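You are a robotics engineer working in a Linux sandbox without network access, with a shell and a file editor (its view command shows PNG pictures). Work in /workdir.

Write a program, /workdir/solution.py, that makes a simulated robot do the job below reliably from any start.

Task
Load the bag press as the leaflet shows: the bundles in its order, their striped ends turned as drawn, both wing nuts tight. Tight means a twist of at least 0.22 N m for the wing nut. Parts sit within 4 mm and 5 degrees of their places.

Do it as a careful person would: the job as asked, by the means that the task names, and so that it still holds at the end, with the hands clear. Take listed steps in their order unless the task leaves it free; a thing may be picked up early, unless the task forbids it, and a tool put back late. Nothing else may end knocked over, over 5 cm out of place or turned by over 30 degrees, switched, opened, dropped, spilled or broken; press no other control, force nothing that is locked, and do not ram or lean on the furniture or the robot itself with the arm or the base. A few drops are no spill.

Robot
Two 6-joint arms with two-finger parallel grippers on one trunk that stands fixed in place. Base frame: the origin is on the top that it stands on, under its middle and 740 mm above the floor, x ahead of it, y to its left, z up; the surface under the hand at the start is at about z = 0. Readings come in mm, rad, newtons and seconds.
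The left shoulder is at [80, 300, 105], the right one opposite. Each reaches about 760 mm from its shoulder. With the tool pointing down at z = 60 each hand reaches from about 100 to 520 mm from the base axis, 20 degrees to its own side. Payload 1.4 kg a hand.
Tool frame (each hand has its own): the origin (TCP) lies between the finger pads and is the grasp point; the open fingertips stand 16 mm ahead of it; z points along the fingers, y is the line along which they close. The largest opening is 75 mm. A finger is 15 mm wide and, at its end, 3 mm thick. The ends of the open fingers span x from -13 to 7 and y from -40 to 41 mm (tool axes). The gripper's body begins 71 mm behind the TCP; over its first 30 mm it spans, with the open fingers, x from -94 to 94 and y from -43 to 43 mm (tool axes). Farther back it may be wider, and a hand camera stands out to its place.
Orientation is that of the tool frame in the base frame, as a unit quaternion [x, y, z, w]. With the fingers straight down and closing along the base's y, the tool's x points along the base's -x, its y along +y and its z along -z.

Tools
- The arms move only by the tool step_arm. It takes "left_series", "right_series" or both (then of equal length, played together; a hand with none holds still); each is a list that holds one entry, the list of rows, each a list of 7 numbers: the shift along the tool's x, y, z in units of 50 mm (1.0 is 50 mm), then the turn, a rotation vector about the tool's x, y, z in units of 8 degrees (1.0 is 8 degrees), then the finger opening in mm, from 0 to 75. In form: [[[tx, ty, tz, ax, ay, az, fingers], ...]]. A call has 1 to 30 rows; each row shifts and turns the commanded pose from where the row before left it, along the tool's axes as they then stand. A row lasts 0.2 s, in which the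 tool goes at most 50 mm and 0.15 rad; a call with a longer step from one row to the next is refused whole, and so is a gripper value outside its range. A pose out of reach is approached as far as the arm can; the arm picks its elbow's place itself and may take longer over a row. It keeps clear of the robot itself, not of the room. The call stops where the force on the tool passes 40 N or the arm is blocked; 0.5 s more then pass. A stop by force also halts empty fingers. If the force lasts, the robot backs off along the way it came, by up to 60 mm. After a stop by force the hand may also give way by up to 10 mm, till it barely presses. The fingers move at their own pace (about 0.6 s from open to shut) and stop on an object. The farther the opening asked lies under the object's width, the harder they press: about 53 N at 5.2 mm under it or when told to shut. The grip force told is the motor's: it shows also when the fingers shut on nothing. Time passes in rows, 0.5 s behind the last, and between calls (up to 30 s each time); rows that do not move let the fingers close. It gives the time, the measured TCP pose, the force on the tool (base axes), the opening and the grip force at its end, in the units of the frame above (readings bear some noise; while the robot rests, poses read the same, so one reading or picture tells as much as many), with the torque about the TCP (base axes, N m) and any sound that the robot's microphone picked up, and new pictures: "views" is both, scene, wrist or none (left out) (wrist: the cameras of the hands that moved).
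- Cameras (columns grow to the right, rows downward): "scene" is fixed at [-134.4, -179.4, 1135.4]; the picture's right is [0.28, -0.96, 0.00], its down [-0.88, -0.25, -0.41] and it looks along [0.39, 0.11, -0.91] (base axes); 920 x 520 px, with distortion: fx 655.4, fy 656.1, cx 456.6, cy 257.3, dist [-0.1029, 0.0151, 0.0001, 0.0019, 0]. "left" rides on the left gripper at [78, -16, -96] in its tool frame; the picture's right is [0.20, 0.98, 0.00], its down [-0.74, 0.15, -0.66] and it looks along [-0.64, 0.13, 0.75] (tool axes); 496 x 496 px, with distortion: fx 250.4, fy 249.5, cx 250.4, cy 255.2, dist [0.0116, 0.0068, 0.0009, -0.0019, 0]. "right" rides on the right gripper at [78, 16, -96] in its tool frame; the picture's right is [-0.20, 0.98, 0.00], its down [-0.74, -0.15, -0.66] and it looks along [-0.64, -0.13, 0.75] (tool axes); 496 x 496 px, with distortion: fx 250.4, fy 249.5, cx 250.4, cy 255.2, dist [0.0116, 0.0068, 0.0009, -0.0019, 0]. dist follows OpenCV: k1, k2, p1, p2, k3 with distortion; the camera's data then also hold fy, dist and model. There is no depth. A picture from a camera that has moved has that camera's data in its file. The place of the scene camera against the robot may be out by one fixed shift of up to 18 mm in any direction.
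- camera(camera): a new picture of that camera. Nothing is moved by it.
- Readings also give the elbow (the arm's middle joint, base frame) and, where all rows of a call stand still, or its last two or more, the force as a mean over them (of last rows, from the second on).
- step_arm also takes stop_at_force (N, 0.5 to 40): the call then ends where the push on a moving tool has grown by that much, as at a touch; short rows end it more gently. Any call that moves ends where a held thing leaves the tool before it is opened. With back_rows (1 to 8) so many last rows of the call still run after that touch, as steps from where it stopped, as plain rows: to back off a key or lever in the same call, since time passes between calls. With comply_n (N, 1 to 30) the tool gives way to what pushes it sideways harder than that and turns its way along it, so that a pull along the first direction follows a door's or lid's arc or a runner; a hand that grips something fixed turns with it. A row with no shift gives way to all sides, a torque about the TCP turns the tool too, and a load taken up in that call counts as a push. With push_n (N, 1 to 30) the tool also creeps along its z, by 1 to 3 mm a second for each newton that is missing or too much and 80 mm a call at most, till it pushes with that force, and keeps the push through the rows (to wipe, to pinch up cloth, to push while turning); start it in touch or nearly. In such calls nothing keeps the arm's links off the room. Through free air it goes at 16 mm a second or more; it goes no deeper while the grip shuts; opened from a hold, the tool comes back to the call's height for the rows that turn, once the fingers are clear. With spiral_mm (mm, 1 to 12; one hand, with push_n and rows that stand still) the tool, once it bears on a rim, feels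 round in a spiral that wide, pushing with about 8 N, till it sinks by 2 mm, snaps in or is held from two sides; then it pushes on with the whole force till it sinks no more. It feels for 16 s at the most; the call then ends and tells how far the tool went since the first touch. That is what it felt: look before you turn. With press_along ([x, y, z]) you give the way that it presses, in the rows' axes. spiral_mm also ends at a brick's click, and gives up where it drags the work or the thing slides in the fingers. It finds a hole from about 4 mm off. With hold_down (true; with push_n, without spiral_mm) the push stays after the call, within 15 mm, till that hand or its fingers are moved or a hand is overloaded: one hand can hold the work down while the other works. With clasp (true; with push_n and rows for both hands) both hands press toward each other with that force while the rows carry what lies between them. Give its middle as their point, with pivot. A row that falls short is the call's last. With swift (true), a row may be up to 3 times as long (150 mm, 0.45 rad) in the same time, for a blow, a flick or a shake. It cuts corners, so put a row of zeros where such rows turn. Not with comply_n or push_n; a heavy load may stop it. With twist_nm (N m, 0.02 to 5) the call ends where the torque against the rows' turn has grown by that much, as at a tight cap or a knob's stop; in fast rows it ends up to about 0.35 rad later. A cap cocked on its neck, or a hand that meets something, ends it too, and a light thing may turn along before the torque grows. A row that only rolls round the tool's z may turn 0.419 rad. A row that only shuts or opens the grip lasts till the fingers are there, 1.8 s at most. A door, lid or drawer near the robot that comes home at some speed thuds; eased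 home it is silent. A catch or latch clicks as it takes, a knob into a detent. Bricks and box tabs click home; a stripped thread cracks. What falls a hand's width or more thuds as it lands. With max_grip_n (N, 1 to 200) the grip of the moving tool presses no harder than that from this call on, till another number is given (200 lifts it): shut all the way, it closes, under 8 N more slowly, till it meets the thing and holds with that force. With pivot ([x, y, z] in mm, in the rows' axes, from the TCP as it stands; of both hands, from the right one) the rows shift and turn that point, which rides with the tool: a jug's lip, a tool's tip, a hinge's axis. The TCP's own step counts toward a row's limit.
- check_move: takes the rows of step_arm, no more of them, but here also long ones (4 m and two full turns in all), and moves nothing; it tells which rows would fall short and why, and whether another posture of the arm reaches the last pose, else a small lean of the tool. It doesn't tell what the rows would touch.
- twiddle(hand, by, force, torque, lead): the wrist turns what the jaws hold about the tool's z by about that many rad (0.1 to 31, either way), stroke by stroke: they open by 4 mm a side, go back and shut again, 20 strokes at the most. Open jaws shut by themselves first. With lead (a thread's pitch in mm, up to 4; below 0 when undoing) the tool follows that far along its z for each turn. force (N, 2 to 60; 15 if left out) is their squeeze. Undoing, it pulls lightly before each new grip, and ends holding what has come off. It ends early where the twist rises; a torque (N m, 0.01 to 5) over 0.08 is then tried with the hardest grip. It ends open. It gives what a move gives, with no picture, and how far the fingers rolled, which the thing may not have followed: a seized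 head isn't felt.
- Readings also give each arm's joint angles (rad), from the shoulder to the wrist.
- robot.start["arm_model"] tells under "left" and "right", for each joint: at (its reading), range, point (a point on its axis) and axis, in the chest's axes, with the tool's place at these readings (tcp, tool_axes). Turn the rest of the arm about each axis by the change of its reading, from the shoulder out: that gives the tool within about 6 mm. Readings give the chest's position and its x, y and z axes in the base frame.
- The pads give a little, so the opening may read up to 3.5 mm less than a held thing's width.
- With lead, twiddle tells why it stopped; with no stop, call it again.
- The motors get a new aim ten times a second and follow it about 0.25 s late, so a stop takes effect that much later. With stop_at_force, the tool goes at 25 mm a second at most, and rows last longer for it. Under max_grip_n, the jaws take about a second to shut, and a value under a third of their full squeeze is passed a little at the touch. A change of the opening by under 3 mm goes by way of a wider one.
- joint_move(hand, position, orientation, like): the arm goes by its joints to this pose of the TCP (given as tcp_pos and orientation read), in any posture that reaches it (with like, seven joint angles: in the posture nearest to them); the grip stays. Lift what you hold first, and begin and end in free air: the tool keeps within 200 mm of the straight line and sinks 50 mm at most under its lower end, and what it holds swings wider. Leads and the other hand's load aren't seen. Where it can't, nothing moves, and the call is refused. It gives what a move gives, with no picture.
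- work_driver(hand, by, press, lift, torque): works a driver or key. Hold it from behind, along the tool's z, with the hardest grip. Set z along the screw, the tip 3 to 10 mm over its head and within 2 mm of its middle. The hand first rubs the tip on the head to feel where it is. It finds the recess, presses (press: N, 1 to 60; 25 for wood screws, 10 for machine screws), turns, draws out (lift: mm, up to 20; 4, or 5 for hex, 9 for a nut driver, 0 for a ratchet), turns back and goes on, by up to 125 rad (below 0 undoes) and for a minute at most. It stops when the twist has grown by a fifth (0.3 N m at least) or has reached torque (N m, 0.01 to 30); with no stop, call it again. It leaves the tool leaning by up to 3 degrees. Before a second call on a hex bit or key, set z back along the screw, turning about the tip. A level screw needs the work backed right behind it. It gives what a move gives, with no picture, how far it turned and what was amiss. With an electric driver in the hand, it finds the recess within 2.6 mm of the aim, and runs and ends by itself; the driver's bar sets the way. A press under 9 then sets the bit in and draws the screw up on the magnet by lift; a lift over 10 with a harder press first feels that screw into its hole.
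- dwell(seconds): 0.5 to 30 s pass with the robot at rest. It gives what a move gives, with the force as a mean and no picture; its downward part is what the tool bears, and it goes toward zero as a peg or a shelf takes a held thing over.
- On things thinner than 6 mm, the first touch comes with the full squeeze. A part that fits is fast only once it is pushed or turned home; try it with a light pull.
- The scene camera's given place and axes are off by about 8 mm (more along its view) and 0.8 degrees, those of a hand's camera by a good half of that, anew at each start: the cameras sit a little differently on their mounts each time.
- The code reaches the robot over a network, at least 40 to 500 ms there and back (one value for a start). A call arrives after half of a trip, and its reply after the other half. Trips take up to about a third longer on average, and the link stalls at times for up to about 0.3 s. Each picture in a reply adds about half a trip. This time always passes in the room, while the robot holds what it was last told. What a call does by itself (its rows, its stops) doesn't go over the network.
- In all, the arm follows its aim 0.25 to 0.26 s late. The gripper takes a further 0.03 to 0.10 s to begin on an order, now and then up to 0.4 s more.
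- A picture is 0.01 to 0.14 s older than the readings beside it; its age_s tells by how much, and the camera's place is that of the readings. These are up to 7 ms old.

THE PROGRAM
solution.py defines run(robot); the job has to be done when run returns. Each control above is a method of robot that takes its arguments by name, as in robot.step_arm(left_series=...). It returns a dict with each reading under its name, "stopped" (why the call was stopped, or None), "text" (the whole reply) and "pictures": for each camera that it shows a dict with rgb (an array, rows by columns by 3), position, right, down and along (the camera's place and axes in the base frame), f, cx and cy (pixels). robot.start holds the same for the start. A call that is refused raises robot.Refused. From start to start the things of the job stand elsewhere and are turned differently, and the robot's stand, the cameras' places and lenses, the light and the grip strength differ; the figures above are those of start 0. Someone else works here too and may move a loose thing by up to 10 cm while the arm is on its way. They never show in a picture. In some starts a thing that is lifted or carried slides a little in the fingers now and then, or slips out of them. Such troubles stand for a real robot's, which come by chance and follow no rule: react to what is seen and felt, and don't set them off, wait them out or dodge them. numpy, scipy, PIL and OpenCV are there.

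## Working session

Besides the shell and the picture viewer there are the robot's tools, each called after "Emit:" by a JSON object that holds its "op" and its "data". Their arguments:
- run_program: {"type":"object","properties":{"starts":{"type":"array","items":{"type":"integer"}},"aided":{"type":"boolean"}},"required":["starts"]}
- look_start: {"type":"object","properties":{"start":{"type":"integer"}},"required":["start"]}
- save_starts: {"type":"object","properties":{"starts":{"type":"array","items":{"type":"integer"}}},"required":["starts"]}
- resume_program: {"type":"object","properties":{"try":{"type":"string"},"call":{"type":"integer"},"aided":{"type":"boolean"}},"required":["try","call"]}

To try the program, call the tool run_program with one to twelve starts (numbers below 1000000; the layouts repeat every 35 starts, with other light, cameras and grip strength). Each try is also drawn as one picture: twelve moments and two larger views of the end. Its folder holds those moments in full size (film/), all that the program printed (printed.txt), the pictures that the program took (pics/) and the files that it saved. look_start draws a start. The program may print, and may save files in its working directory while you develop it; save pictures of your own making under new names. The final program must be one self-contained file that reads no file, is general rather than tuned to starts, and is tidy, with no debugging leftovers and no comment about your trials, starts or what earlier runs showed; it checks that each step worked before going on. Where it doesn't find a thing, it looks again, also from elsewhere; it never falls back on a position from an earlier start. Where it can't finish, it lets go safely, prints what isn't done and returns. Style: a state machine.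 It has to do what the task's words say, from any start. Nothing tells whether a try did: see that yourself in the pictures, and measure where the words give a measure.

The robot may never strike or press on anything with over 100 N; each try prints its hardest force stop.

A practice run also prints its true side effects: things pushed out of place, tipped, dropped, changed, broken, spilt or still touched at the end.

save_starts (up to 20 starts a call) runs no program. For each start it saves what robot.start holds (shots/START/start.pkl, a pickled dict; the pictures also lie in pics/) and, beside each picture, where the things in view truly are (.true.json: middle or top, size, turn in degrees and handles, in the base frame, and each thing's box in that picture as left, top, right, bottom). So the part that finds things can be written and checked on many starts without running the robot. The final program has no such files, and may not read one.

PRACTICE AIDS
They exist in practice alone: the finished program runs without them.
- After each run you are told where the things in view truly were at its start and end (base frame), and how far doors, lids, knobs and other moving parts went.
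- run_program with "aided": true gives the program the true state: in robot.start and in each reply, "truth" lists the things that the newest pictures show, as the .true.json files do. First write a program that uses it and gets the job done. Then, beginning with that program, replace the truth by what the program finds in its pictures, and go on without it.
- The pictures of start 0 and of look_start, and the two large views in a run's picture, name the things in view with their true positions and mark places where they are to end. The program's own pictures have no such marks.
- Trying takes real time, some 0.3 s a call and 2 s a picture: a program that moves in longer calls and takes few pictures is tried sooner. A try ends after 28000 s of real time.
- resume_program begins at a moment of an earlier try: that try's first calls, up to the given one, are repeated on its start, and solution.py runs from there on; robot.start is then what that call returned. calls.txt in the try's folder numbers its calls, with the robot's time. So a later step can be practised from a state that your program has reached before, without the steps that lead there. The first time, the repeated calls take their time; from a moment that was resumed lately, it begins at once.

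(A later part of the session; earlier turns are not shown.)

View /workdir/tmp/a.png

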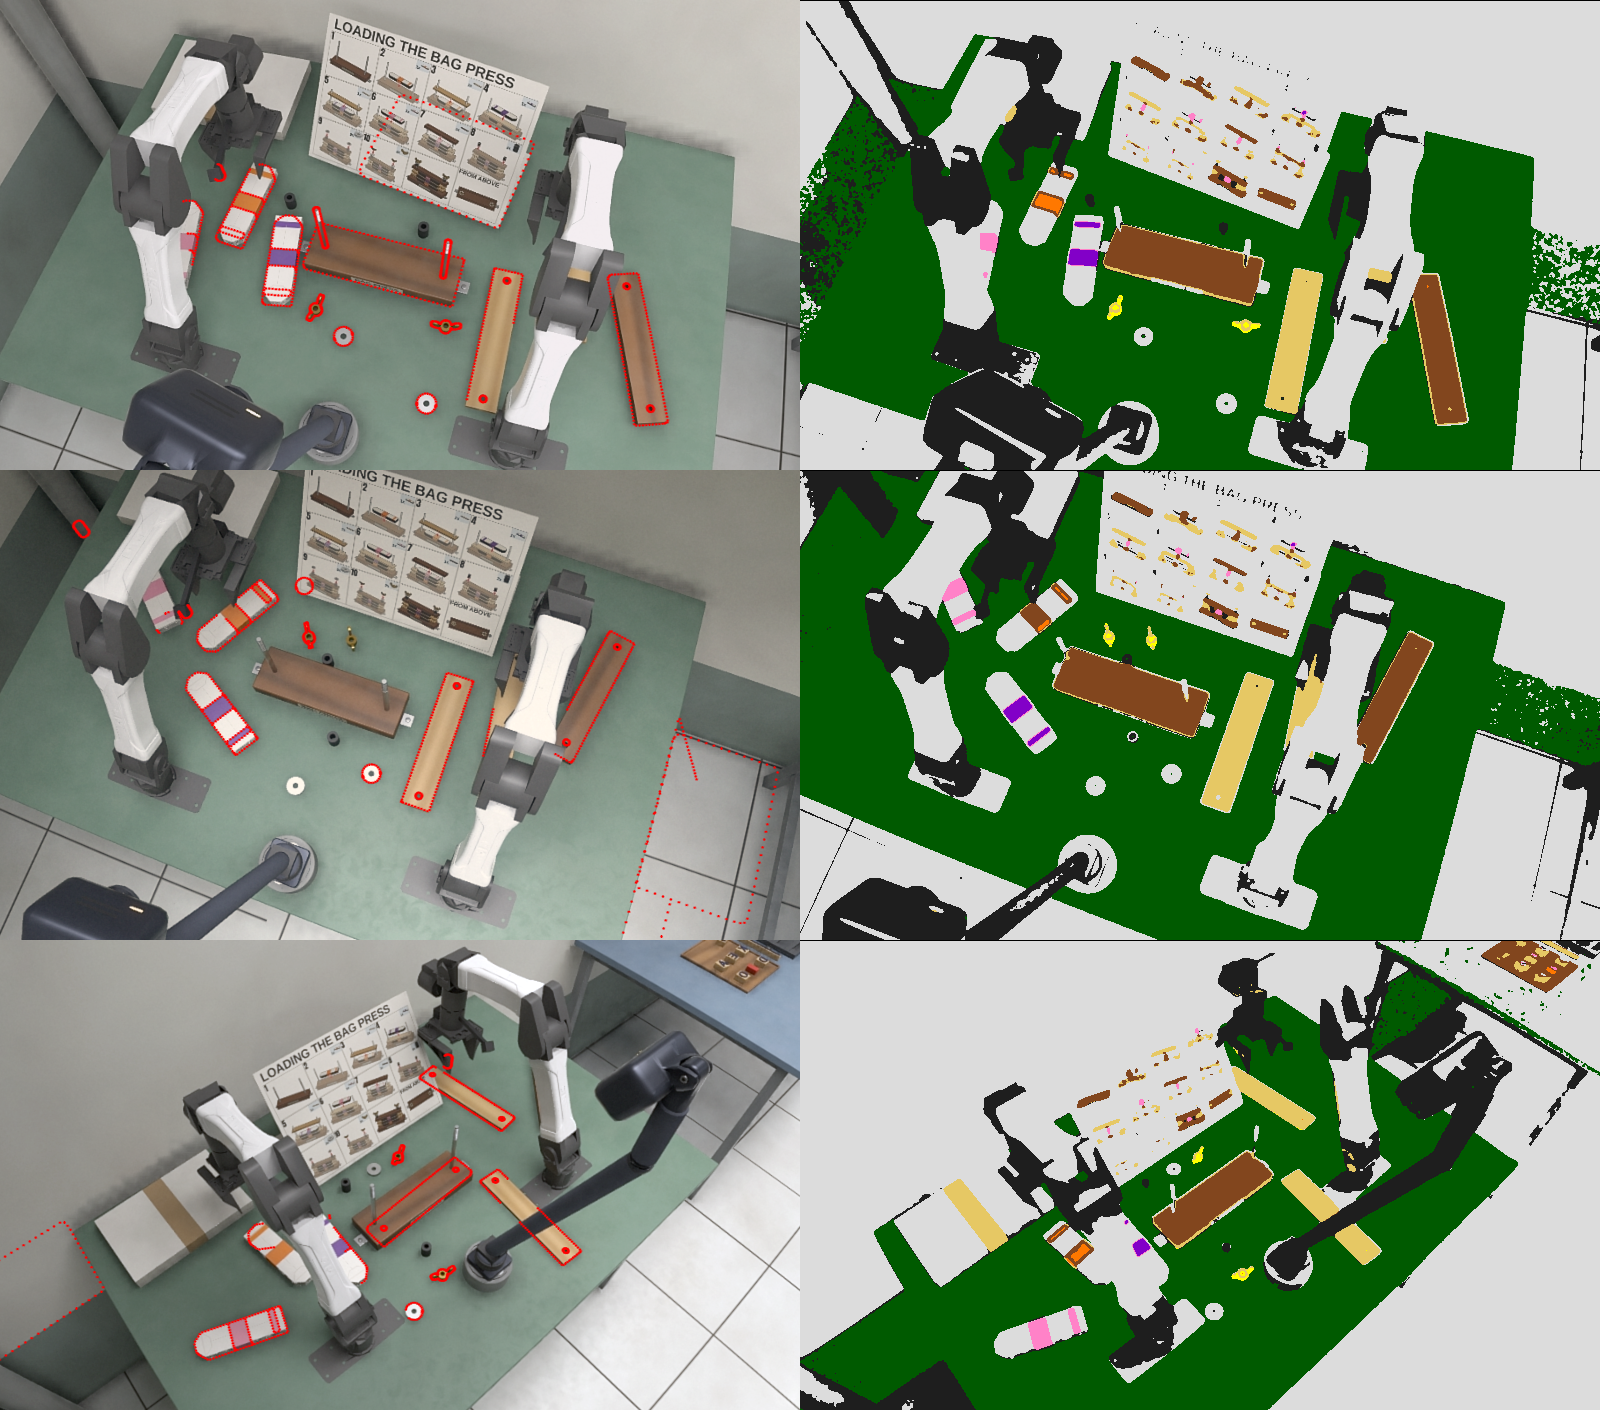

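```bash
cd /workdir && wc -l src/*.py dev/*.py && cat src/a_geometry.py src/b_kinematics.py
```

```text
   110 src/a_geometry.py
    98 src/b_kinematics.py
   170 src/c_shapes.py
    80 src/d_pictures.py
   247 src/e_world.py
   215 src/f_planning.py
    41 dev/ba.py
     5 dev/build.py
     2 dev/cal0.py
    13 dev/crop.py
    12 dev/draw.py
    23 dev/errm.py
    25 dev/errm2.py
    27 dev/ex1.py
    22 dev/ex2.py
    12 dev/ex3.py
    38 dev/ex_common.py
    20 dev/geo.py
    85 dev/gt.py
    27 dev/hand.py
    40 dev/kin.py
     5 dev/lastcmd.py
    17 dev/layout.py
     8 dev/mont.py
    29 dev/t_plan.py
    10 dev/t_scene.py
    30 dev/vis0.py
    46 dev/vis1.py
    30 dev/vt.py
    19 dev/x1.py
    55 dev/x10.py
    14 dev/x11.py
    17 dev/x12.py
    39 dev/x13.py
    22 dev/x2.py
    13 dev/x3.py
    18 dev/x4.py
    61 dev/x5.py
    13 dev/x6.py
    57 dev/x7.py
     7 dev/x8.py
    18 dev/x9.py
    56 dev/xc.py
  1896 total
import itertools

import cv2
import numpy as np
from scipy.sparse.csgraph import dijkstra
from scipy.spatial import ConvexHull
from scipy.spatial.transform import Rotation

# ------------------------------------------------------------------------------------------
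# Geometry.  Lengths are in mm, angles in rad; a pose is a 4 x 4 matrix, or a stack of them.
# ------------------------------------------------------------------------------------------

DEG = np.pi / 180
UP = np.array([0., 0., 1.])


def shift(x=0., y=0., z=0.):
    x, y, z = np.broadcast_arrays(x, y, z)
    T = np.tile(np.eye(4), x.shape + (1, 1))
    T[..., :3, 3] = np.stack([x, y, z], -1)
    return T


def spin(axis, angle):
    """The turn about the x (0), y (1) or z (2) axis."""
    i, j = (axis + 1) % 3, (axis + 2) % 3
    T = np.tile(np.eye(4), np.shape(angle) + (1, 1))
    T[..., i, i] = T[..., j, j] = np.cos(angle)
    T[..., j, i] = np.sin(angle)
    T[..., i, j] = -np.sin(angle)
    return T


def flat(x, y, yaw, z=0.):
    return shift(x, y, z) @ spin(2, yaw)


def pose(R, p):
    T = np.eye(4)
    T[:3, :3], T[:3, 3] = R, p
    return T


def twist(v):
    """The pose of a shift v[:3] and a rotation vector v[3:]."""
    return pose(cv2.Rodrigues(np.array(v[3:], float))[0], v[:3])


def untwist(T):
    return np.r_[T[:3, 3], Rotation.from_matrix(T[:3, :3]).as_rotvec()]


def inv(T):
    out = np.zeros_like(T)
    out[..., :3, :3] = np.swapaxes(T[..., :3, :3], -1, -2)
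    out[..., :3, 3:] = -out[..., :3, :3] @ T[..., :3, 3:]
    out[..., 3, 3] = 1
    return out


def apply(T, points):
    return np.asarray(points, float) @ np.swapaxes(T[..., :3, :3], -1, -2) + (T[:3, 3] if T.ndim == 2 else T[..., None, :3, 3])


def norm(v):
    return np.linalg.norm(v, axis=-1)


def unit(v):
    return v / (norm(v)[..., None] + 1e-12)


def wrap(angle, period=2 * np.pi):
    return (angle + period / 2) % period - period / 2


def yaw_of(T):
    return np.arctan2(T[1, 0], T[0, 0])


def lean_of(T):
    return np.arccos(np.clip(T[2, 2], -1, 1))


def gap(A, B):
    """The distance and the angle between two poses."""
    v = untwist(inv(A) @ B)
    return norm(v[:3]), norm(v[3:])


def between(A, B, step, turn=0.1):
    """Poses along the straight way from A to B, without A."""
    v = untwist(inv(A) @ B)
    n = int(max(norm(v[:3]) / step, norm(v[3:]) / turn)) + 1
    return np.array([A @ twist(v * k / n) for k in range(1, n + 1)])


def grid(*axes):
    return np.array(list(itertools.product(*axes)), float)


DOWN = spin(1, np.pi)


def aim(point, yaw, tilt=0., roll=0.):
    """The tool at point, facing yaw (away from its camera), its fingers tilted forward from straight down."""
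    point = np.asarray(point, float)
    return flat(point[..., 0], point[..., 1], yaw, point[..., 2]) @ spin(1, -tilt) @ spin(0, roll) @ DOWN


from a_geometry import *
# ------------------------------------------------------------------------------------------
# The arms' kinematics, and a model of how the true hand and its camera differ from the readings.
# Joints: base yaw, shoulder, elbow, wrist pitch, wrist side, roll.
# ------------------------------------------------------------------------------------------

SIDES = ('left', 'right')
FOOT = {'left': flat(60., 300., 0.), 'right': flat(60., -300., 0.)}
CAMERA = {'left': twist([78.2, -16.3, -96.4, -0.5991, -0.4886, 1.3024]),
          'right': twist([78.3, 16.0, -95.6, -0.5146, -0.6307, 1.6906])}
SHOULDER, UPPER_ARM, FOREARM, WRIST, HAND, CRANK, ELBOW_BEND = (20., 105.), 264., 252.2, 74., 166.3, 44., 0.24
JOINT_LOW = np.array([-2.58, -1.535, 0.035, -1.535, -1.535, -2.059])
JOINT_HIGH = np.array([2.58, 2.059, 3.054, 1.535, 1.535, 2.059])


def links(q):
    """The frames of shoulder, elbow, wrist, wrist side joint and tool, from the arm's foot."""
    q = np.moveaxis(q, -1, 0)
    shoulder = spin(2, q[0]) @ shift(SHOULDER[0], 0, SHOULDER[1]) @ spin(1, q[1])
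    elbow = shoulder @ shift(z=UPPER_ARM) @ spin(1, q[2] - ELBOW_BEND)
    wrist = elbow @ shift(z=FOREARM) @ spin(1, q[3] + ELBOW_BEND)
    side = wrist @ shift(z=WRIST) @ spin(0, q[4])
    return shoulder, elbow, wrist, side, side @ spin(2, q[5]) @ shift(CRANK, 0, HAND)


def joints_for(T):
    """The joints that put the tool at T, from the arm's foot; NaN where T is out of reach."""
    W = (T @ [-CRANK, 0, -HAND, 1])[..., :3]
    yaw = np.arctan2(W[..., 1], W[..., 0])
    L = spin(2, -yaw) @ T
    pitch = np.arctan2(L[..., 0, 2], L[..., 2, 2]) % (2 * np.pi)
    side = -np.arcsin(np.clip(L[..., 1, 2], -1, 1))
    M = spin(0, -side) @ spin(1, -pitch) @ L
    r = norm(W[..., :2]) - SHOULDER[0] - WRIST * np.sin(pitch)
    h = W[..., 2] - SHOULDER[1] - WRIST * np.cos(pitch)
    c = (r * r + h * h - UPPER_ARM ** 2 - FOREARM ** 2) / (2 * UPPER_ARM * FOREARM)
    elbow = np.arccos(np.where(abs(c) <= 1, c, np.nan))
    shoulder = np.arctan2(r, h) - np.arctan2(FOREARM * np.sin(elbow), UPPER_ARM + FOREARM * np.cos(elbow))
    elbow = elbow + ELBOW_BEND
    return np.stack([yaw, shoulder, elbow, pitch - shoulder - elbow, side, np.arctan2(M[..., 1, 0], M[..., 0, 0])], -1)


def slack(q):
    """How far the joints are from their nearest limit; negative beyond it or out of reach."""
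    return np.nan_to_num(np.minimum(q - JOINT_LOW, JOINT_HIGH - q).min(-1), nan=-1.)


def sweep(change):
    """About how far a change of the joints moves the hand and what it holds."""
    return norm(change * [450, 450, 400, 280, 220, 150])


def weight_on_joints(q):
    """The arm's own weight as a torque on each joint, scaled to about one."""
    upper, fore, hand = q[..., 1], q[..., 1] + q[..., 2] - ELBOW_BEND, q[..., 1:4].sum(-1)
    wrist = np.sin(hand) * np.cos(q[..., 4])
    elbow = 2.3 * np.sin(fore) + 0.9 * wrist
    return np.stack([0 * hand, (3 * np.sin(upper) + elbow) / 5, elbow / 3, wrist, -np.cos(hand) * np.sin(q[..., 4]), 0 * hand], -1)


class ArmModel:
    """Errors of one arm: its foot's place, its joints' zeros, their sag under weight, its camera's mount,
    and a small rest that holds only near the present posture."""
    SPREAD = np.r_[10, 4, 4, 0.01, 0.02, 0, [0.05] * 6, 0, [0.015] * 4, 0, [5] * 3, [0.006] * 3, [0.4] * 3, [0.0015] * 3]

    def __init__(self, side, errors):
        self.side, self.errors = side, errors
        self.foot = FOOT[side] @ twist(errors[:6])
        self.mount = twist(errors[18:24]) @ CAMERA[side]
        self.rest = twist(errors[24:])

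    def bend(self, q):
        return self.errors[6:12] + self.errors[12:18] * weight_on_joints(q)

    def frames(self, q):
        *frames, tool = (self.foot @ T for T in links(q + self.bend(q)))
        return frames + [tool @ self.rest]

    def tool(self, q):
        return self.frames(q)[-1]

    def camera(self, q):
        return self.tool(q) @ self.mount

    def joints(self, T):
        q = true = joints_for(inv(self.foot) @ T @ inv(self.rest))
        for _ in range(2):
            q = true - self.bend(q)
        return q


def read_joints(reply, side):
    j, sign = reply[side + '_joint angles'], -1 if side == 'left' else 1
    q = np.array([sign * j[0], j[1], j[3], j[4], sign * (j[5] - np.pi / 2), sign * j[6]])
    fine = joints_for(inv(FOOT[side]) @ pose(links(q)[-1][:3, :3], reply[side + '_tcp_pos']))
    return fine if abs(fine - q).max() < 0.01 else q
```

```bash
cd /workdir && cat src/c_shapes.py src/d_pictures.py
```

```text
from b_kinematics import *
# ------------------------------------------------------------------------------------------
# Shapes, for finding things in pictures and for keeping clear of them.
# A part's frame lies in the middle of its underside, with x along its length.
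# ------------------------------------------------------------------------------------------


class Solid:
    """A convex body: its face planes, and points along its edges with the two faces that meet there."""

    def __init__(self, corners, step=10., tones=0):
        hull = ConvexHull(corners)
        self.tones, self.corners = tones, hull.points[hull.vertices]
        self.planes = np.unique(hull.equations.round(5), axis=0)
        self.middle = (hull.min_bound + hull.max_bound) / 2
        self.radius = norm(self.corners - self.middle).max()
        rows = []
        for i, k in itertools.product(range(len(hull.simplices)), range(3)):
            j = hull.neighbors[i, k]
            a, b = hull.points[np.delete(hull.simplices[i], k)]
            one, other = hull.equations[[i, j], :3]
            if i < j and one @ other < 0.9999 and norm(b - a) > 0.5:
                n = max(round(norm(b - a) / step), 1)
                along = (b - a) / n * np.sign(np.cross(one, other) @ (b - a))
                rows += [[a + (b - a) * (m + 0.5) / n, along, one, other] for m in range(n)]
        self.edge, self.along, self.face_a, self.face_b = np.swapaxes(rows, 0, 1)
        self.points = np.vstack([self.corners, self.edge])

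    def distance(self, points):
        return (self.planes[:, :3] @ points.reshape(-1, 3).T + self.planes[:, 3:]).max(0).reshape(points.shape[:-1])

    def outline(self, eye):
        """Points and directions of the edges that bound the body as seen from eye."""
        a, b = (((eye - self.edge) * face).sum(1) > 0 for face in (self.face_a, self.face_b))
        return self.edge[a != b], (self.along * np.where(a, 1, -1)[:, None])[a != b]

    def hides(self, eye, points, margin=-0.3):
        """Which points lie behind or inside the body, grown by margin."""
        outside = self.planes[:, :3] @ eye + self.planes[:, 3] - margin
        rate = (points - eye) @ self.planes[:, :3].T
        at = -outside / np.where(abs(rate) < 1e-9, 1e-9, rate)
        return np.where(rate < 0, at, 0).max(1).clip(0) < np.where(rate >= 0, at, 1).min(1).clip(max=1)


def box(x, y, z, step=10., tones=0):
    return Solid(grid(x, y, z), step, tones)


def prism(outline, z, step=10., tones=0):
    return Solid([[*p, h] for p in outline for h in z], step, tones)


def circle(radius, x=0., n=24):
    a = np.arange(n) * 2 * np.pi / n
    return np.c_[x + radius * np.cos(a), radius * np.sin(a)]


def pair(half):
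    return -half, half


ROD_X, ROD_TOP, ROD_RADIUS, PRESS_TOP = 115., 176., 5., 30.
HEIGHT = {'bundle': 20., 'board': 9., 'beam': 18., 'sleeve': 30., 'washer': 8., 'nut': 26.}
WIDTH = {'bundle': 52., 'board': 54., 'beam': 54., 'sleeve': 22., 'washer': 34., 'nut': 21.}
LENGTH = {'bundle': 180., 'board': 270., 'beam': 280., 'sleeve': 22., 'washer': 34., 'nut': 54.}

BULK = {kind: [box(pair(LENGTH[kind] / 2), pair(WIDTH[kind] / 2), (0, HEIGHT[kind]))] for kind in HEIGHT}
BULK.update({kind: [prism(circle(WIDTH[kind] / 2 + 0.5, n=8), (0, HEIGHT[kind]))] for kind in ('sleeve', 'washer')})
BULK['press'] = [box(pair(145), pair(45), (0, PRESS_TOP)), box(pair(165), pair(12), (0, 6))]
BULK['press'] += [prism(circle(ROD_RADIUS + 0.5, x, 6), (PRESS_TOP, ROD_TOP)) for x in pair(ROD_X)]
BULK['ream'] = [box(pair(150), pair(100), (0, 30), 20)]
BULK['leaflet'] = [Solid([[x, y, z] for y in pair(211) for x, z in ((-1, 0), (195, 0), (147, 267), (160, 267))], 20)]

TRUNK = [(np.eye(4), solid) for solid in (
    prism(circle(52, n=12), (0, 50), 20), prism(circle(36, n=8), (50, 105), 20),
    Solid([[*p, z] for x, z in ((0, 105), (-100, 700)) for p in circle(22, x, 6)], 20))]
TRUNK += [(FOOT[side], solid) for side in SIDES
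          for solid in (box(pair(46), pair(110), (-10, 32), 20), prism(circle(46, n=8), (0, 140), 20))]
LINK_BULK = [box(pair(36), pair(42), (-35, 300), 30), box((-75, 36), pair(38), (-35, 285), 30),
             box((-106, 36), pair(33), (-10, 106), 20)]


def hand_bulk(side):
    y = CAMERA[side][1, 3]
    lens = apply(pose(CAMERA[side][:3, :3], [85, y, -110]), grid(*[pair(12.5)] * 3))
    stalk = np.vstack([[x, u, z] + grid([0], pair(5), pair(5)) for x, u, z in ((-14, 0, -123), (80, y, -112))])
    return [box((-96, 7), pair(48), (-84, -58)), box((-100, -70), pair(15), (-108, -84)),
            prism(circle(33, -CRANK, 6), (-200, -84), 20), Solid(lens), Solid(stalk)]


def mirrored(corners):
    """A left finger's body and its mirror image, each with the way that it slides to open."""
    return [(sign, Solid(np.array(corners) * [1, sign, 1])) for sign in (1, -1)]


HAND_BULK = {side: hand_bulk(side) for side in SIDES}
FINGER_BULK = mirrored([(7, 0, 16), (-6, 0, 16), (7, 3.5, 16), (-6, 3.5, 16), (7, 0, -42), (-95, 0, -42), (7, 22, -42), (-95, 14, -42)])
FINGER_BULK += mirrored([(x, y, z) for x, y in ((7, 0), (7, 35), (-95, 0), (-95, 27)) for z in (-66, -39)])


def body_of(side, frames, opening):
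    """The poses and solids of an arm's links, hand and fingers."""
    tool = frames[-1]
    return (list(zip(frames, LINK_BULK)) + [(tool, solid) for solid in HAND_BULK[side]]
            + [(tool @ shift(y=sign * opening / 2), solid) for sign, solid in FINGER_BULK])


def separation(T, solid, U, other, limit):
    """The gaps between a solid at the poses T and another at U, where they are under limit."""
    M = inv(U) @ T
    gaps = np.full(len(M), float(limit))
    near = other.distance(apply(M, solid.middle[None])[:, 0]) < solid.radius + limit
    if near.any():
        near[near] = solid.distance(apply(inv(M[near]), other.middle[None])[:, 0]) < other.radius + limit
    if near.any():
        gaps[near] = np.minimum(other.distance(apply(M[near], solid.points)).min(1),
                                solid.distance(apply(inv(M[near]), other.points)).min(1)).clip(max=limit)
    return gaps


TONES = {'table': [(-.19, -.13), (-.24, -.14)], 'grey': [(.01, -.02)], 'pine': [(.22, -.48), (.17, -.36), (.27, -.58)],
         'oak': [(.40, -.38), (.28, -.22), (.5, -.55)], 'orange': [(.62, -.93), (.45, -.75), (.8, -1.2)],
         'purple': [(.5, .85), (.28, .48)], 'pink': [(.48, .2), (.25, .12)], 'brass': [(.2, -.95), (.03, -1.), (.05, -.6)]}
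TONE = {name: 1 << k for k, name in enumerate([*TONES, 'black', 'hole'])}
COLOURS = ('orange', 'purple', 'pink')
WOOD, PLAIN = TONE['pine'] | TONE['oak'], TONE['grey'] | TONE['black']


def looks(kind, colour):
    """The coloured solids that make up a thing's picture."""
    def hole(radius, x=0., z=HEIGHT.get(kind)):
        return prism(circle(radius, x, 16), (z - 0.02, z), tones=TONE['hole'])

    if kind == 'bundle':
        flap = [(x, y) for x, half in ((-17.5, 26), (-74, 26), (-90, 10)) for y in pair(half)]
        return [box(pair(17.5), pair(26), (0, 20), 6, TONE[colour]), box((65, 77), pair(25.5), (19.98, 20), 6, TONE[colour]),
                box((17.5, 90), pair(26), (0, 20), 6, PLAIN), prism(flap, (0, 20), 6, PLAIN)]
    if kind in ('board', 'beam'):
        return [Solid(BULK[kind][0].corners, 6, TONE['pine' if kind == 'board' else 'oak']), hole(6, ROD_X), hole(6, -ROD_X)]
    if kind in ('sleeve', 'washer'):
        return [prism(circle(WIDTH[kind] / 2), (0, HEIGHT[kind]), 3, TONE['black'] if kind == 'sleeve' else PLAIN)]
    if kind == 'nut':
        wing = [(9, 2), (19, 5), (24, 10), (27, 17), (26, 22), (24, 26), (17, 24), (9, 12)]
        return [prism(circle(10.5), (0, 13), 3, TONE['brass'])] + [
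            Solid([(sign * x, y, z) for x, z in wing for y in pair(2.5)], 3, TONE['brass']) for sign in (1, -1)]
    if kind == 'press':
        base = [grid(pair(145 - bevel), pair(45 - bevel), [z]) for bevel, z in ((2, 0), (0, 2), (0, 27), (3, PRESS_TOP))]
        return [Solid(np.vstack(base), 8, TONE['oak'])] + [
            Solid([[*p, z] for less, z in ((0, PRESS_TOP), (0, ROD_TOP - 1), (1, ROD_TOP)) for p in circle(ROD_RADIUS - less, x)], 6, PLAIN)
            for x in pair(ROD_X)]
    if kind == 'leaflet':
        return [Solid([[x + depth, y, z] for x, z in ((0, 0), (153, 265)) for y in pair(210) for depth in (0, 0.1)], 15, TONE['grey'])]
    return [Solid(BULK[kind][0].corners, 15, TONE['grey'])]


class Thing:
    """Something on the table.  Its pose is None while it is not known where it is."""

    def __init__(self, kind, colour=None):
        self.kind, self.colour, self.looks = kind, colour, looks(kind, colour)
        self.pose = self.hand = self.hold = None
        self.fitted = kind == 'press'

    def __str__(self):
        return f'{self.colour} {self.kind}' if self.colour else self.kind

    def bulk(self):
        return [] if self.pose is None else [(self.pose, solid) for solid in BULK[self.kind]]


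from c_shapes import *
# ------------------------------------------------------------------------------------------
# Pictures.  Each pixel gets one of TONES by its log(red / green) and log(blue / green).
# ------------------------------------------------------------------------------------------

TABLE_RGB = np.float32([95, 115, 101])


def chroma(rgb, blur):
    smooth = cv2.GaussianBlur(rgb, (0, 0), blur) + 2
    return np.log(smooth[..., 0] / smooth[..., 1]), np.log(smooth[..., 2] / smooth[..., 1]), smooth.mean(2)


class Shot:
    """One picture, balanced on the table's green, with the arms' readings beside it."""

    def __init__(self, reply, camera):
        picture = reply['pictures'][camera]
        self.camera, self.dist = camera, np.array(picture['dist'], float)
        self.focal, self.centre = np.array([picture['f'], picture['fy']]), np.array([picture['cx'], picture['cy']])
        axes = np.array([picture['right'], picture['down'], picture['along']]).T
        self.given = pose(Rotation.from_matrix(axes).as_matrix(), picture['position'])
        self.joints = {side: read_joints(reply, side) for side in SIDES}
        self.opening = {side: reply[side + '_gripper_width'] for side in SIDES}
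        rgb = np.float32(picture['rgb'])
        red, blue, light = chroma(rgb, 1.)
        green = (red + blue < -0.22) & (red < -0.07) & (blue > -0.4) & (light > 30)
        self.rgb = rgb * (TABLE_RGB / np.median(rgb[green], 0)) if green.sum() > 500 else rgb
        self.size = np.array(rgb.shape[1::-1])
        red, blue, light = chroma(self.rgb, 0.8)
        misfit = [np.min([(red - a) ** 2 + 0.5 * (blue - b) ** 2 for a, b in samples], 0) for samples in TONES.values()]
        self.tones = (1 << np.argmin(misfit, 0)).astype(np.uint16)
        self.tones[(self.tones == TONE['grey']) & (light < 75)] = TONE['black']
        self.tones[[0, -1]] = self.tones[:, [0, -1]] = 0

    def project(self, points):
        """Pixels of points given in the camera's frame."""
        x, y = (np.clip(points[..., k] / points[..., 2].clip(1e-3), -1.3, 1.3) for k in (0, 1))
        k1, k2, p1, p2, k3 = self.dist
        r = x * x + y * y
        scale = 1 + r * (k1 + r * (k2 + r * k3)) + 2 * (p1 * y + p2 * x)
        return np.stack([x * scale + p2 * r, y * scale + p1 * r], -1) * self.focal + self.centre

    def rays(self, pixels):
        flat_pixels = cv2.undistortPoints(((pixels - self.centre) / self.focal)[:, None], np.eye(3), self.dist)[:, 0]
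        return np.c_[flat_pixels, np.ones(len(pixels))]

    def shows(self, points, border=5):
        pixels = self.project(points)
        return (points[..., 2] > 15) & (pixels > border).all(-1) & (pixels < self.size - border - 1).all(-1)

    def tone(self, pixels):
        """The tones at pixels; 0 outside the picture."""
        index = (pixels + 0.5).astype(int).clip(0, self.size - 1)
        return self.tones[index[..., 1], index[..., 0]]

    def colour(self, pixels):
        return cv2.remap(self.rgb, np.float32(pixels), None, cv2.INTER_LINEAR, borderMode=cv2.BORDER_REPLICATE)

    def find_edges(self, pixels, normals, tones, reach):
        """How far out along each normal lies an edge with the given tones on its inner side; NaN for none."""
        steps = int(2 * min(2.5 * reach.max(), 30)) + 4
        offsets = np.arange(-steps, steps + 1) / 2
        line = pixels[:, None] + offsets[:, None] * normals[:, None]
        aside = normals[:, None, ::-1] * [1, -1]
        profile = sum(self.colour(line + k * aside) for k in (-1, 0, 1)) / 3
        contrast = norm(profile[:, 6:-2] - profile[:, 2:-6])
        seen, light, tones = self.tone(line), profile.sum(2), tones[:, None]
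        inner, outer = seen[:, :-8], seen[:, 8:]
        fits = np.where(tones == TONE['hole'], light[:, :-8] < 0.75 * light[:, 8:],
                        (inner & np.where(tones & WOOD, WOOD, tones) > 0) & (outer & tones == 0))
        fits &= (inner > 0) & (outer > 0) & (contrast > 10) & (abs(offsets[4:-4]) < 2.5 * reach[:, None])
        merit = (fits * np.minimum(contrast, 50) * np.exp(-0.5 * (offsets[4:-4] / reach[:, None]) ** 2))[:, 1:-1]
        before, here, after = contrast[:, :-2], contrast[:, 1:-1], contrast[:, 2:]
        merit *= (here >= before) & (here >= after)
        best = np.arange(len(pixels)), merit.argmax(1)
        fine = 0.25 * (before - after)[best] / np.minimum((before - 2 * here + after)[best], -1e-6)
        return np.where(merit[best] > 0, offsets[5:-5][best[1]] + fine, np.nan)
```

```bash
cd /workdir && cat src/e_world.py
```

```text
from d_pictures import *
# ------------------------------------------------------------------------------------------
# The world: one estimate of the arms' errors, the scene camera's place and the things' poses,
# improved by each picture as in a Kalman filter.
# ------------------------------------------------------------------------------------------

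BLOCK = {'left': slice(0, 30), 'right': slice(30, 60), 'scene': slice(60, 66)}
ERRORS = np.r_[ArmModel.SPREAD, ArmModel.SPREAD, 10, 10, 16, [0.012] * 3]
ON_TABLE = np.array([6, 6, 0.03, 0.0002, 0.0002, 0.06])
EDGE_NOISE = 0.6


def climb(score, start, spread, rounds, tries=300):
    """A random search from start for the best score; spread is a matrix that scales the steps."""
    rng = np.random.default_rng(0)
    for k in range(rounds):
        samples = np.vstack([start, start + 0.6 ** k * rng.normal(size=(tries, len(spread))) @ spread])
        start = samples[score(samples).argmax()]
    return start


class Sighting:
    """How a thing showed: the length of outline in view, in pixels, the share of it that was found,
    and the share where the table showed instead."""

    def __init__(self, length=0., found=0., bare=0.):
        self.length, self.found, self.bare = length, found, bare
        self.confirmed = length > 20 and found > 0.4 and bare < 0.12
        self.refuted = length > 20 and bare > 0.2


class World:
    def __init__(self):
        self.things = [Thing('press'), Thing('leaflet'), Thing('ream')] + [Thing('bundle', colour) for colour in COLOURS]
        self.things += [Thing(kind) for kind in ('board', 'board', 'beam') + 2 * ('sleeve',) + 2 * ('washer',) + 2 * ('nut',)]
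        self.press, self.leaflet, self.parts = self.things[0], self.things[1], self.things[3:]
        self.block = {thing: slice(66 + 6 * k, 72 + 6 * k) for k, thing in enumerate(self.things)}
        self.errors, self.joints = np.zeros(66), {}
        self.doubt_all()

    def doubt_all(self):
        self.cov = np.diag(np.r_[ERRORS, np.tile(ON_TABLE, len(self.things))] ** 2)

    def doubt(self, thing, spread):
        """Forget how well the thing's pose was known, but for the given spread."""
        block = self.block[thing]
        self.cov[block] = self.cov[:, block] = 0
        self.cov[block, block] = np.diag(np.square(spread))

    def model(self, side, change=np.zeros(66)):
        return ArmModel(side, (self.errors + change[:66])[BLOCK[side]])

    def follow(self, joints):
        """Take note of the arms' postures."""
        for side, q in joints.items():
            rest, kept = slice(BLOCK[side].stop - 6, BLOCK[side].stop), np.exp(-sweep(q - self.joints.get(side, q)) / 120)
            self.errors[rest] *= kept
            self.cov[rest] *= kept
            self.cov[:, rest] *= kept
            self.cov[rest, rest] += np.diag(ERRORS[rest] ** 2) * (1 - kept ** 2)
            self.joints[side] = q
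        for thing in self.things:
            if thing.hand:
                thing.pose = self.model(thing.hand).tool(self.joints[thing.hand]) @ inv(thing.hold)

    def camera(self, shot, change=np.zeros(66)):
        if shot.camera == 'scene':
            return shot.given @ twist((self.errors + change[:66])[BLOCK['scene']])
        return self.model(shot.camera, change).camera(shot.joints[shot.camera])

    def in_view(self, shot, things, change):
        """The things' poses in the camera's frame, were the estimate changed by change."""
        places = [self.model(thing.hand, change).tool(shot.joints[thing.hand]) @ inv(thing.hold) if thing.hand else thing.pose
                  for thing in things]
        return inv(self.camera(shot, change)) @ np.array([T @ twist(change[self.block[thing]]) for thing, T in zip(things, places)])

    def slopes(self, shot, things, change):
        """How each pose of in_view twists with each element of change."""
        slopes = np.zeros((len(things), 6, len(change)))
        back = inv(self.in_view(shot, things, change))
        for name in {shot.camera} | {thing.hand for thing in things if thing.hand}:
            for k in range(66)[BLOCK[name]]:
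                D = back @ self.in_view(shot, things, change + 1e-5 * (np.arange(len(change)) == k)) * 1e5
                slopes[..., k] = D[:, [0, 1, 2, 2, 0, 1], [3, 3, 3, 1, 2, 0]]
        for slope, thing in zip(slopes, things):
            slope[:, self.block[thing]] = np.eye(6)
        return slopes

    def hidden(self, shot, points, things=(), change=None):
        """Which points, in the camera's frame, lie behind the robot or behind a thing."""
        known = [thing for thing in self.things if thing.pose is not None]
        change = np.zeros(len(self.cov)) if change is None else change
        robot = TRUNK + [item for side in SIDES for item in
                         body_of(side, self.model(side, change).frames(shot.joints[side]), shot.opening[side])]
        back = inv(self.camera(shot, change))
        screens = [(back @ T, solid) for T, solid in robot]
        screens += [(M, solid) for thing, M in zip(known, self.in_view(shot, known, change) if known else []) for solid in thing.looks]
        hidden, rays = ~shot.shows(points), unit(points)
        for M, solid in screens:
            middle, back = apply(M, solid.middle), inv(M)
            near = ~hidden & (norm(np.cross(rays, middle)) < solid.radius)
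            if near.any() and solid.distance(back[:3, 3]) > 12:
                hidden[near] = solid.hides(back[:3, 3], apply(back, points[near]))
        return hidden

    def outlines(self, shot, things, change):
        """The edge points of things that should show: owner, point, direction and tones of each."""
        poses = self.in_view(shot, things, change)
        pieces = [(k, *solid.outline(eye), solid.tones) for k, eye in enumerate(inv(poses)[:, :3, 3]) for solid in things[k].looks]
        owner, tones = (np.concatenate([[piece[i]] * len(piece[1]) for piece in pieces]).astype(int) for i in (0, 3))
        points, along = (np.vstack([piece[i] for piece in pieces]) for i in (1, 2))
        shown = ~self.hidden(shot, apply(poses[owner], points[:, None])[:, 0], things, change)
        return owner[shown], points[shown], along[shown], tones[shown]

    def fit(self, shot, things):
        """The change that brings the things' outlines onto the picture's edges, what is then left of the doubt,
        and how each thing showed."""
        n = len(self.cov)
        change, narrowing = np.zeros(n), 1.
        for turn in range(7):
            if turn in (0, 1) and (turn == 0 or far):
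                owner, points, along, tones = self.outlines(shot, things, change)
                if len(owner) < 5:
                    return np.zeros(n), self.cov, [Sighting()] * len(things)
                slopes = self.slopes(shot, things, change)[owner]
            poses = self.in_view(shot, things, change)[owner]
            nudged = apply(poses, points[:, None] + 0.01 * np.vstack([np.zeros(3), np.eye(3)]))
            pixels = shot.project(nudged)
            pixels, flow = pixels[:, 0], 100 * (pixels[:, 1:] - pixels[:, :1])
            tangents = np.einsum('nk,nkj->nj', along, flow)
            normals = unit(tangents)[:, ::-1] * [-1, 1]
            pulls = np.einsum('nkj,nj->nk', flow, normals)
            J = np.einsum('nk,nkj->nj', np.c_[pulls, np.cross(points, pulls)], slopes)
            doubt = np.sqrt(((J @ self.cov) * J).sum(1).clip(0))
            if turn == 0:
                far = np.median(doubt) > 10
                if far:
                    change, narrowing = self.search(shot, pixels, flow, points, normals, tones, slopes), 0.4
                    continue
            reach = np.clip(1.5 * doubt, 1.5, 14) * narrowing + 0.8
            offsets = shot.find_edges(pixels, normals, tones, reach)
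            weight = np.minimum(norm(tangents) / 6, 1) * np.isfinite(offsets) / EDGE_NOISE ** 2
            wanted = np.nan_to_num(offsets) + J @ change
            misfit = np.nan_to_num(offsets)
            for scale in (reach, reach / 2, reach / 2):
                weighted = J.T * (weight / (1 + (misfit / scale) ** 2))
                cov = np.linalg.solve(np.eye(n) + self.cov @ weighted @ J, self.cov)
                change = cov @ weighted @ wanted
                misfit = wanted - J @ change
            narrowing *= 0.5
            if reach.max() < 1.6:
                break
        length = norm(tangents).clip(max=12) * (tones != TONE['hole'])
        found, bare = np.isfinite(offsets) & (abs(misfit) < 1.2), shot.tone(pixels - 2 * normals) == TONE['table']
        sums = [np.bincount(owner, length * share, len(things)) for share in (1, found, bare & ~found)]
        return change, (cov + cov.T) / 2, [Sighting(total, a / (total + 1e-9), b / (total + 1e-9)) for total, a, b in zip(*sums)]

    def search(self, shot, pixels, flow, points, normals, tones, slopes):
        """A rough change that lays the outlines on the right tones, however far off they are."""
        few = np.flatnonzero(tones != TONE['hole'])[::len(tones) // 300 + 1]
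        moves = np.einsum('nkj,nki->inj', np.concatenate([flow, np.cross(points[:, :, None], flow, axis=1)], 1)[few], slopes[few])

        def score(changes):
            at = pixels[few] + np.tensordot(changes, moves, 1)
            inner, outer = (shot.tone(at + k * normals[few]) for k in (-4, 4))
            return ((inner & tones[few] > 0) * (1. + (outer == TONE['table'])) - (inner == TONE['table'])).sum(1)

        variances, axes = np.linalg.eigh(self.cov)
        return climb(score, np.zeros(len(self.cov)), (axes * np.sqrt(variances.clip(0))).T, 6, 1500)

    def accept(self, change, cov):
        self.errors, self.cov = self.errors + change[:66], cov
        for thing, block in self.block.items():
            if thing.hand:
                thing.hold = inv(twist(change[block])) @ thing.hold
            elif thing.pose is not None:
                thing.pose = thing.pose @ twist(change[block])
        self.follow(self.joints)

    def see(self, shot, things=None):
        """Learn from a picture.  Returns how each thing showed; those that it refutes teach nothing."""
        self.follow(shot.joints)
        things = [thing for thing in things or self.things if thing.pose is not None]
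        sightings = dict.fromkeys(self.things, Sighting())
        while things:
            change, cov, results = self.fit(shot, things)
            sightings.update(zip(things, results))
            if not any(result.refuted for result in results):
                self.accept(change, cov)
                break
            things = [thing for thing in things if not sightings[thing].refuted]
        return sightings

    def guesses(self, shot, thing):
        """Poses on the table where the picture's tones look like the thing, the likeliest first."""
        rng = np.random.default_rng(0)
        camera, solids = self.camera(shot), [solid for solid in thing.looks if solid.tones != TONE['hole']]
        rows, columns = np.nonzero(shot.tones & solids[0].tones)
        if len(rows) < 10:
            return []
        inner, outer, tones = [], [], []
        for solid in solids:
            corners = solid.edge[rng.permutation(len(solid.edge))[np.arange(48 // len(solids)) % len(solid.edge)]]
            inner.append(corners + (solid.middle - corners) * rng.uniform(0.05, 0.45, (len(corners), 1)))
            tones += [solid.tones] * len(corners)
        inner = np.vstack(inner)
        rim = BULK[thing.kind][0]
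        pick = rng.permutation(len(rim.edge))[:32]
        outer = rim.edge[pick] + 7 * unit((rim.face_a + rim.face_b)[pick] * [1, 1, 0])
        back = inv(camera)

        def score(places):
            poses = back @ flat(*places.T)
            inside, around = (shot.tone(shot.project(apply(poses, points))) for points in (inner, outer))
            return ((inside & tones > 0).mean(1) - (inside == TONE['table']).mean(1)
                    + 0.7 * (around == TONE['table']).mean(1) - 0.3 * (around & solids[0].tones > 0).mean(1))

        pick = rng.integers(len(rows), size=12000)
        rays = shot.rays(np.c_[columns[pick], rows[pick]]) @ camera[:3, :3].T
        yaws = rng.uniform(-np.pi, np.pi, len(pick))
        within = apply(spin(2, yaws), inner[rng.integers(48 // len(solids), size=(len(pick), 1))])[:, 0]
        places = np.c_[(camera[:3, 3] + rays * ((within[:, 2] - camera[2, 3]) / rays[:, 2].clip(max=-1e-3))[:, None] - within)[:, :2], yaws]
        places = places[norm(places[:, :2] - [300, 0]) < 900]
        places, best = places[np.argsort(-score(places))], []
        while len(places) and len(best) < 6:
            best.append(climb(score, places[0], np.diag([rim.radius / 12 + 2] * 2 + [15 / (rim.radius + 30)]), 4, 200))
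            places = places[norm(places[:, :2] - places[0, :2]) > rim.radius / 4 + 15]
        merits = score(np.array(best)) if best else np.zeros(0)
        return [flat(*best[k]) for k in np.argsort(-merits) if merits[k] > 0.7]

    def find(self, shot, thing):
        """Look for a thing whose place is not known.  Returns whether the picture shows it."""
        self.follow(shot.joints)
        for place in self.guesses(shot, thing):
            if any(solid.distance(apply(inv(T) @ place, thing.looks[0].middle)) < 3 for rest in self.things for T, solid in rest.bulk()):
                continue
            thing.pose = place
            self.doubt(thing, ON_TABLE * [1, 1, 1, 1, 1, 1 + 4 * (thing.kind == 'nut')])
            change, cov, (sighting,) = self.fit(shot, [thing])
            thing.note = sighting
            if sighting.confirmed:
                self.accept(change, cov)
                return True
            thing.pose = None
        return False
```

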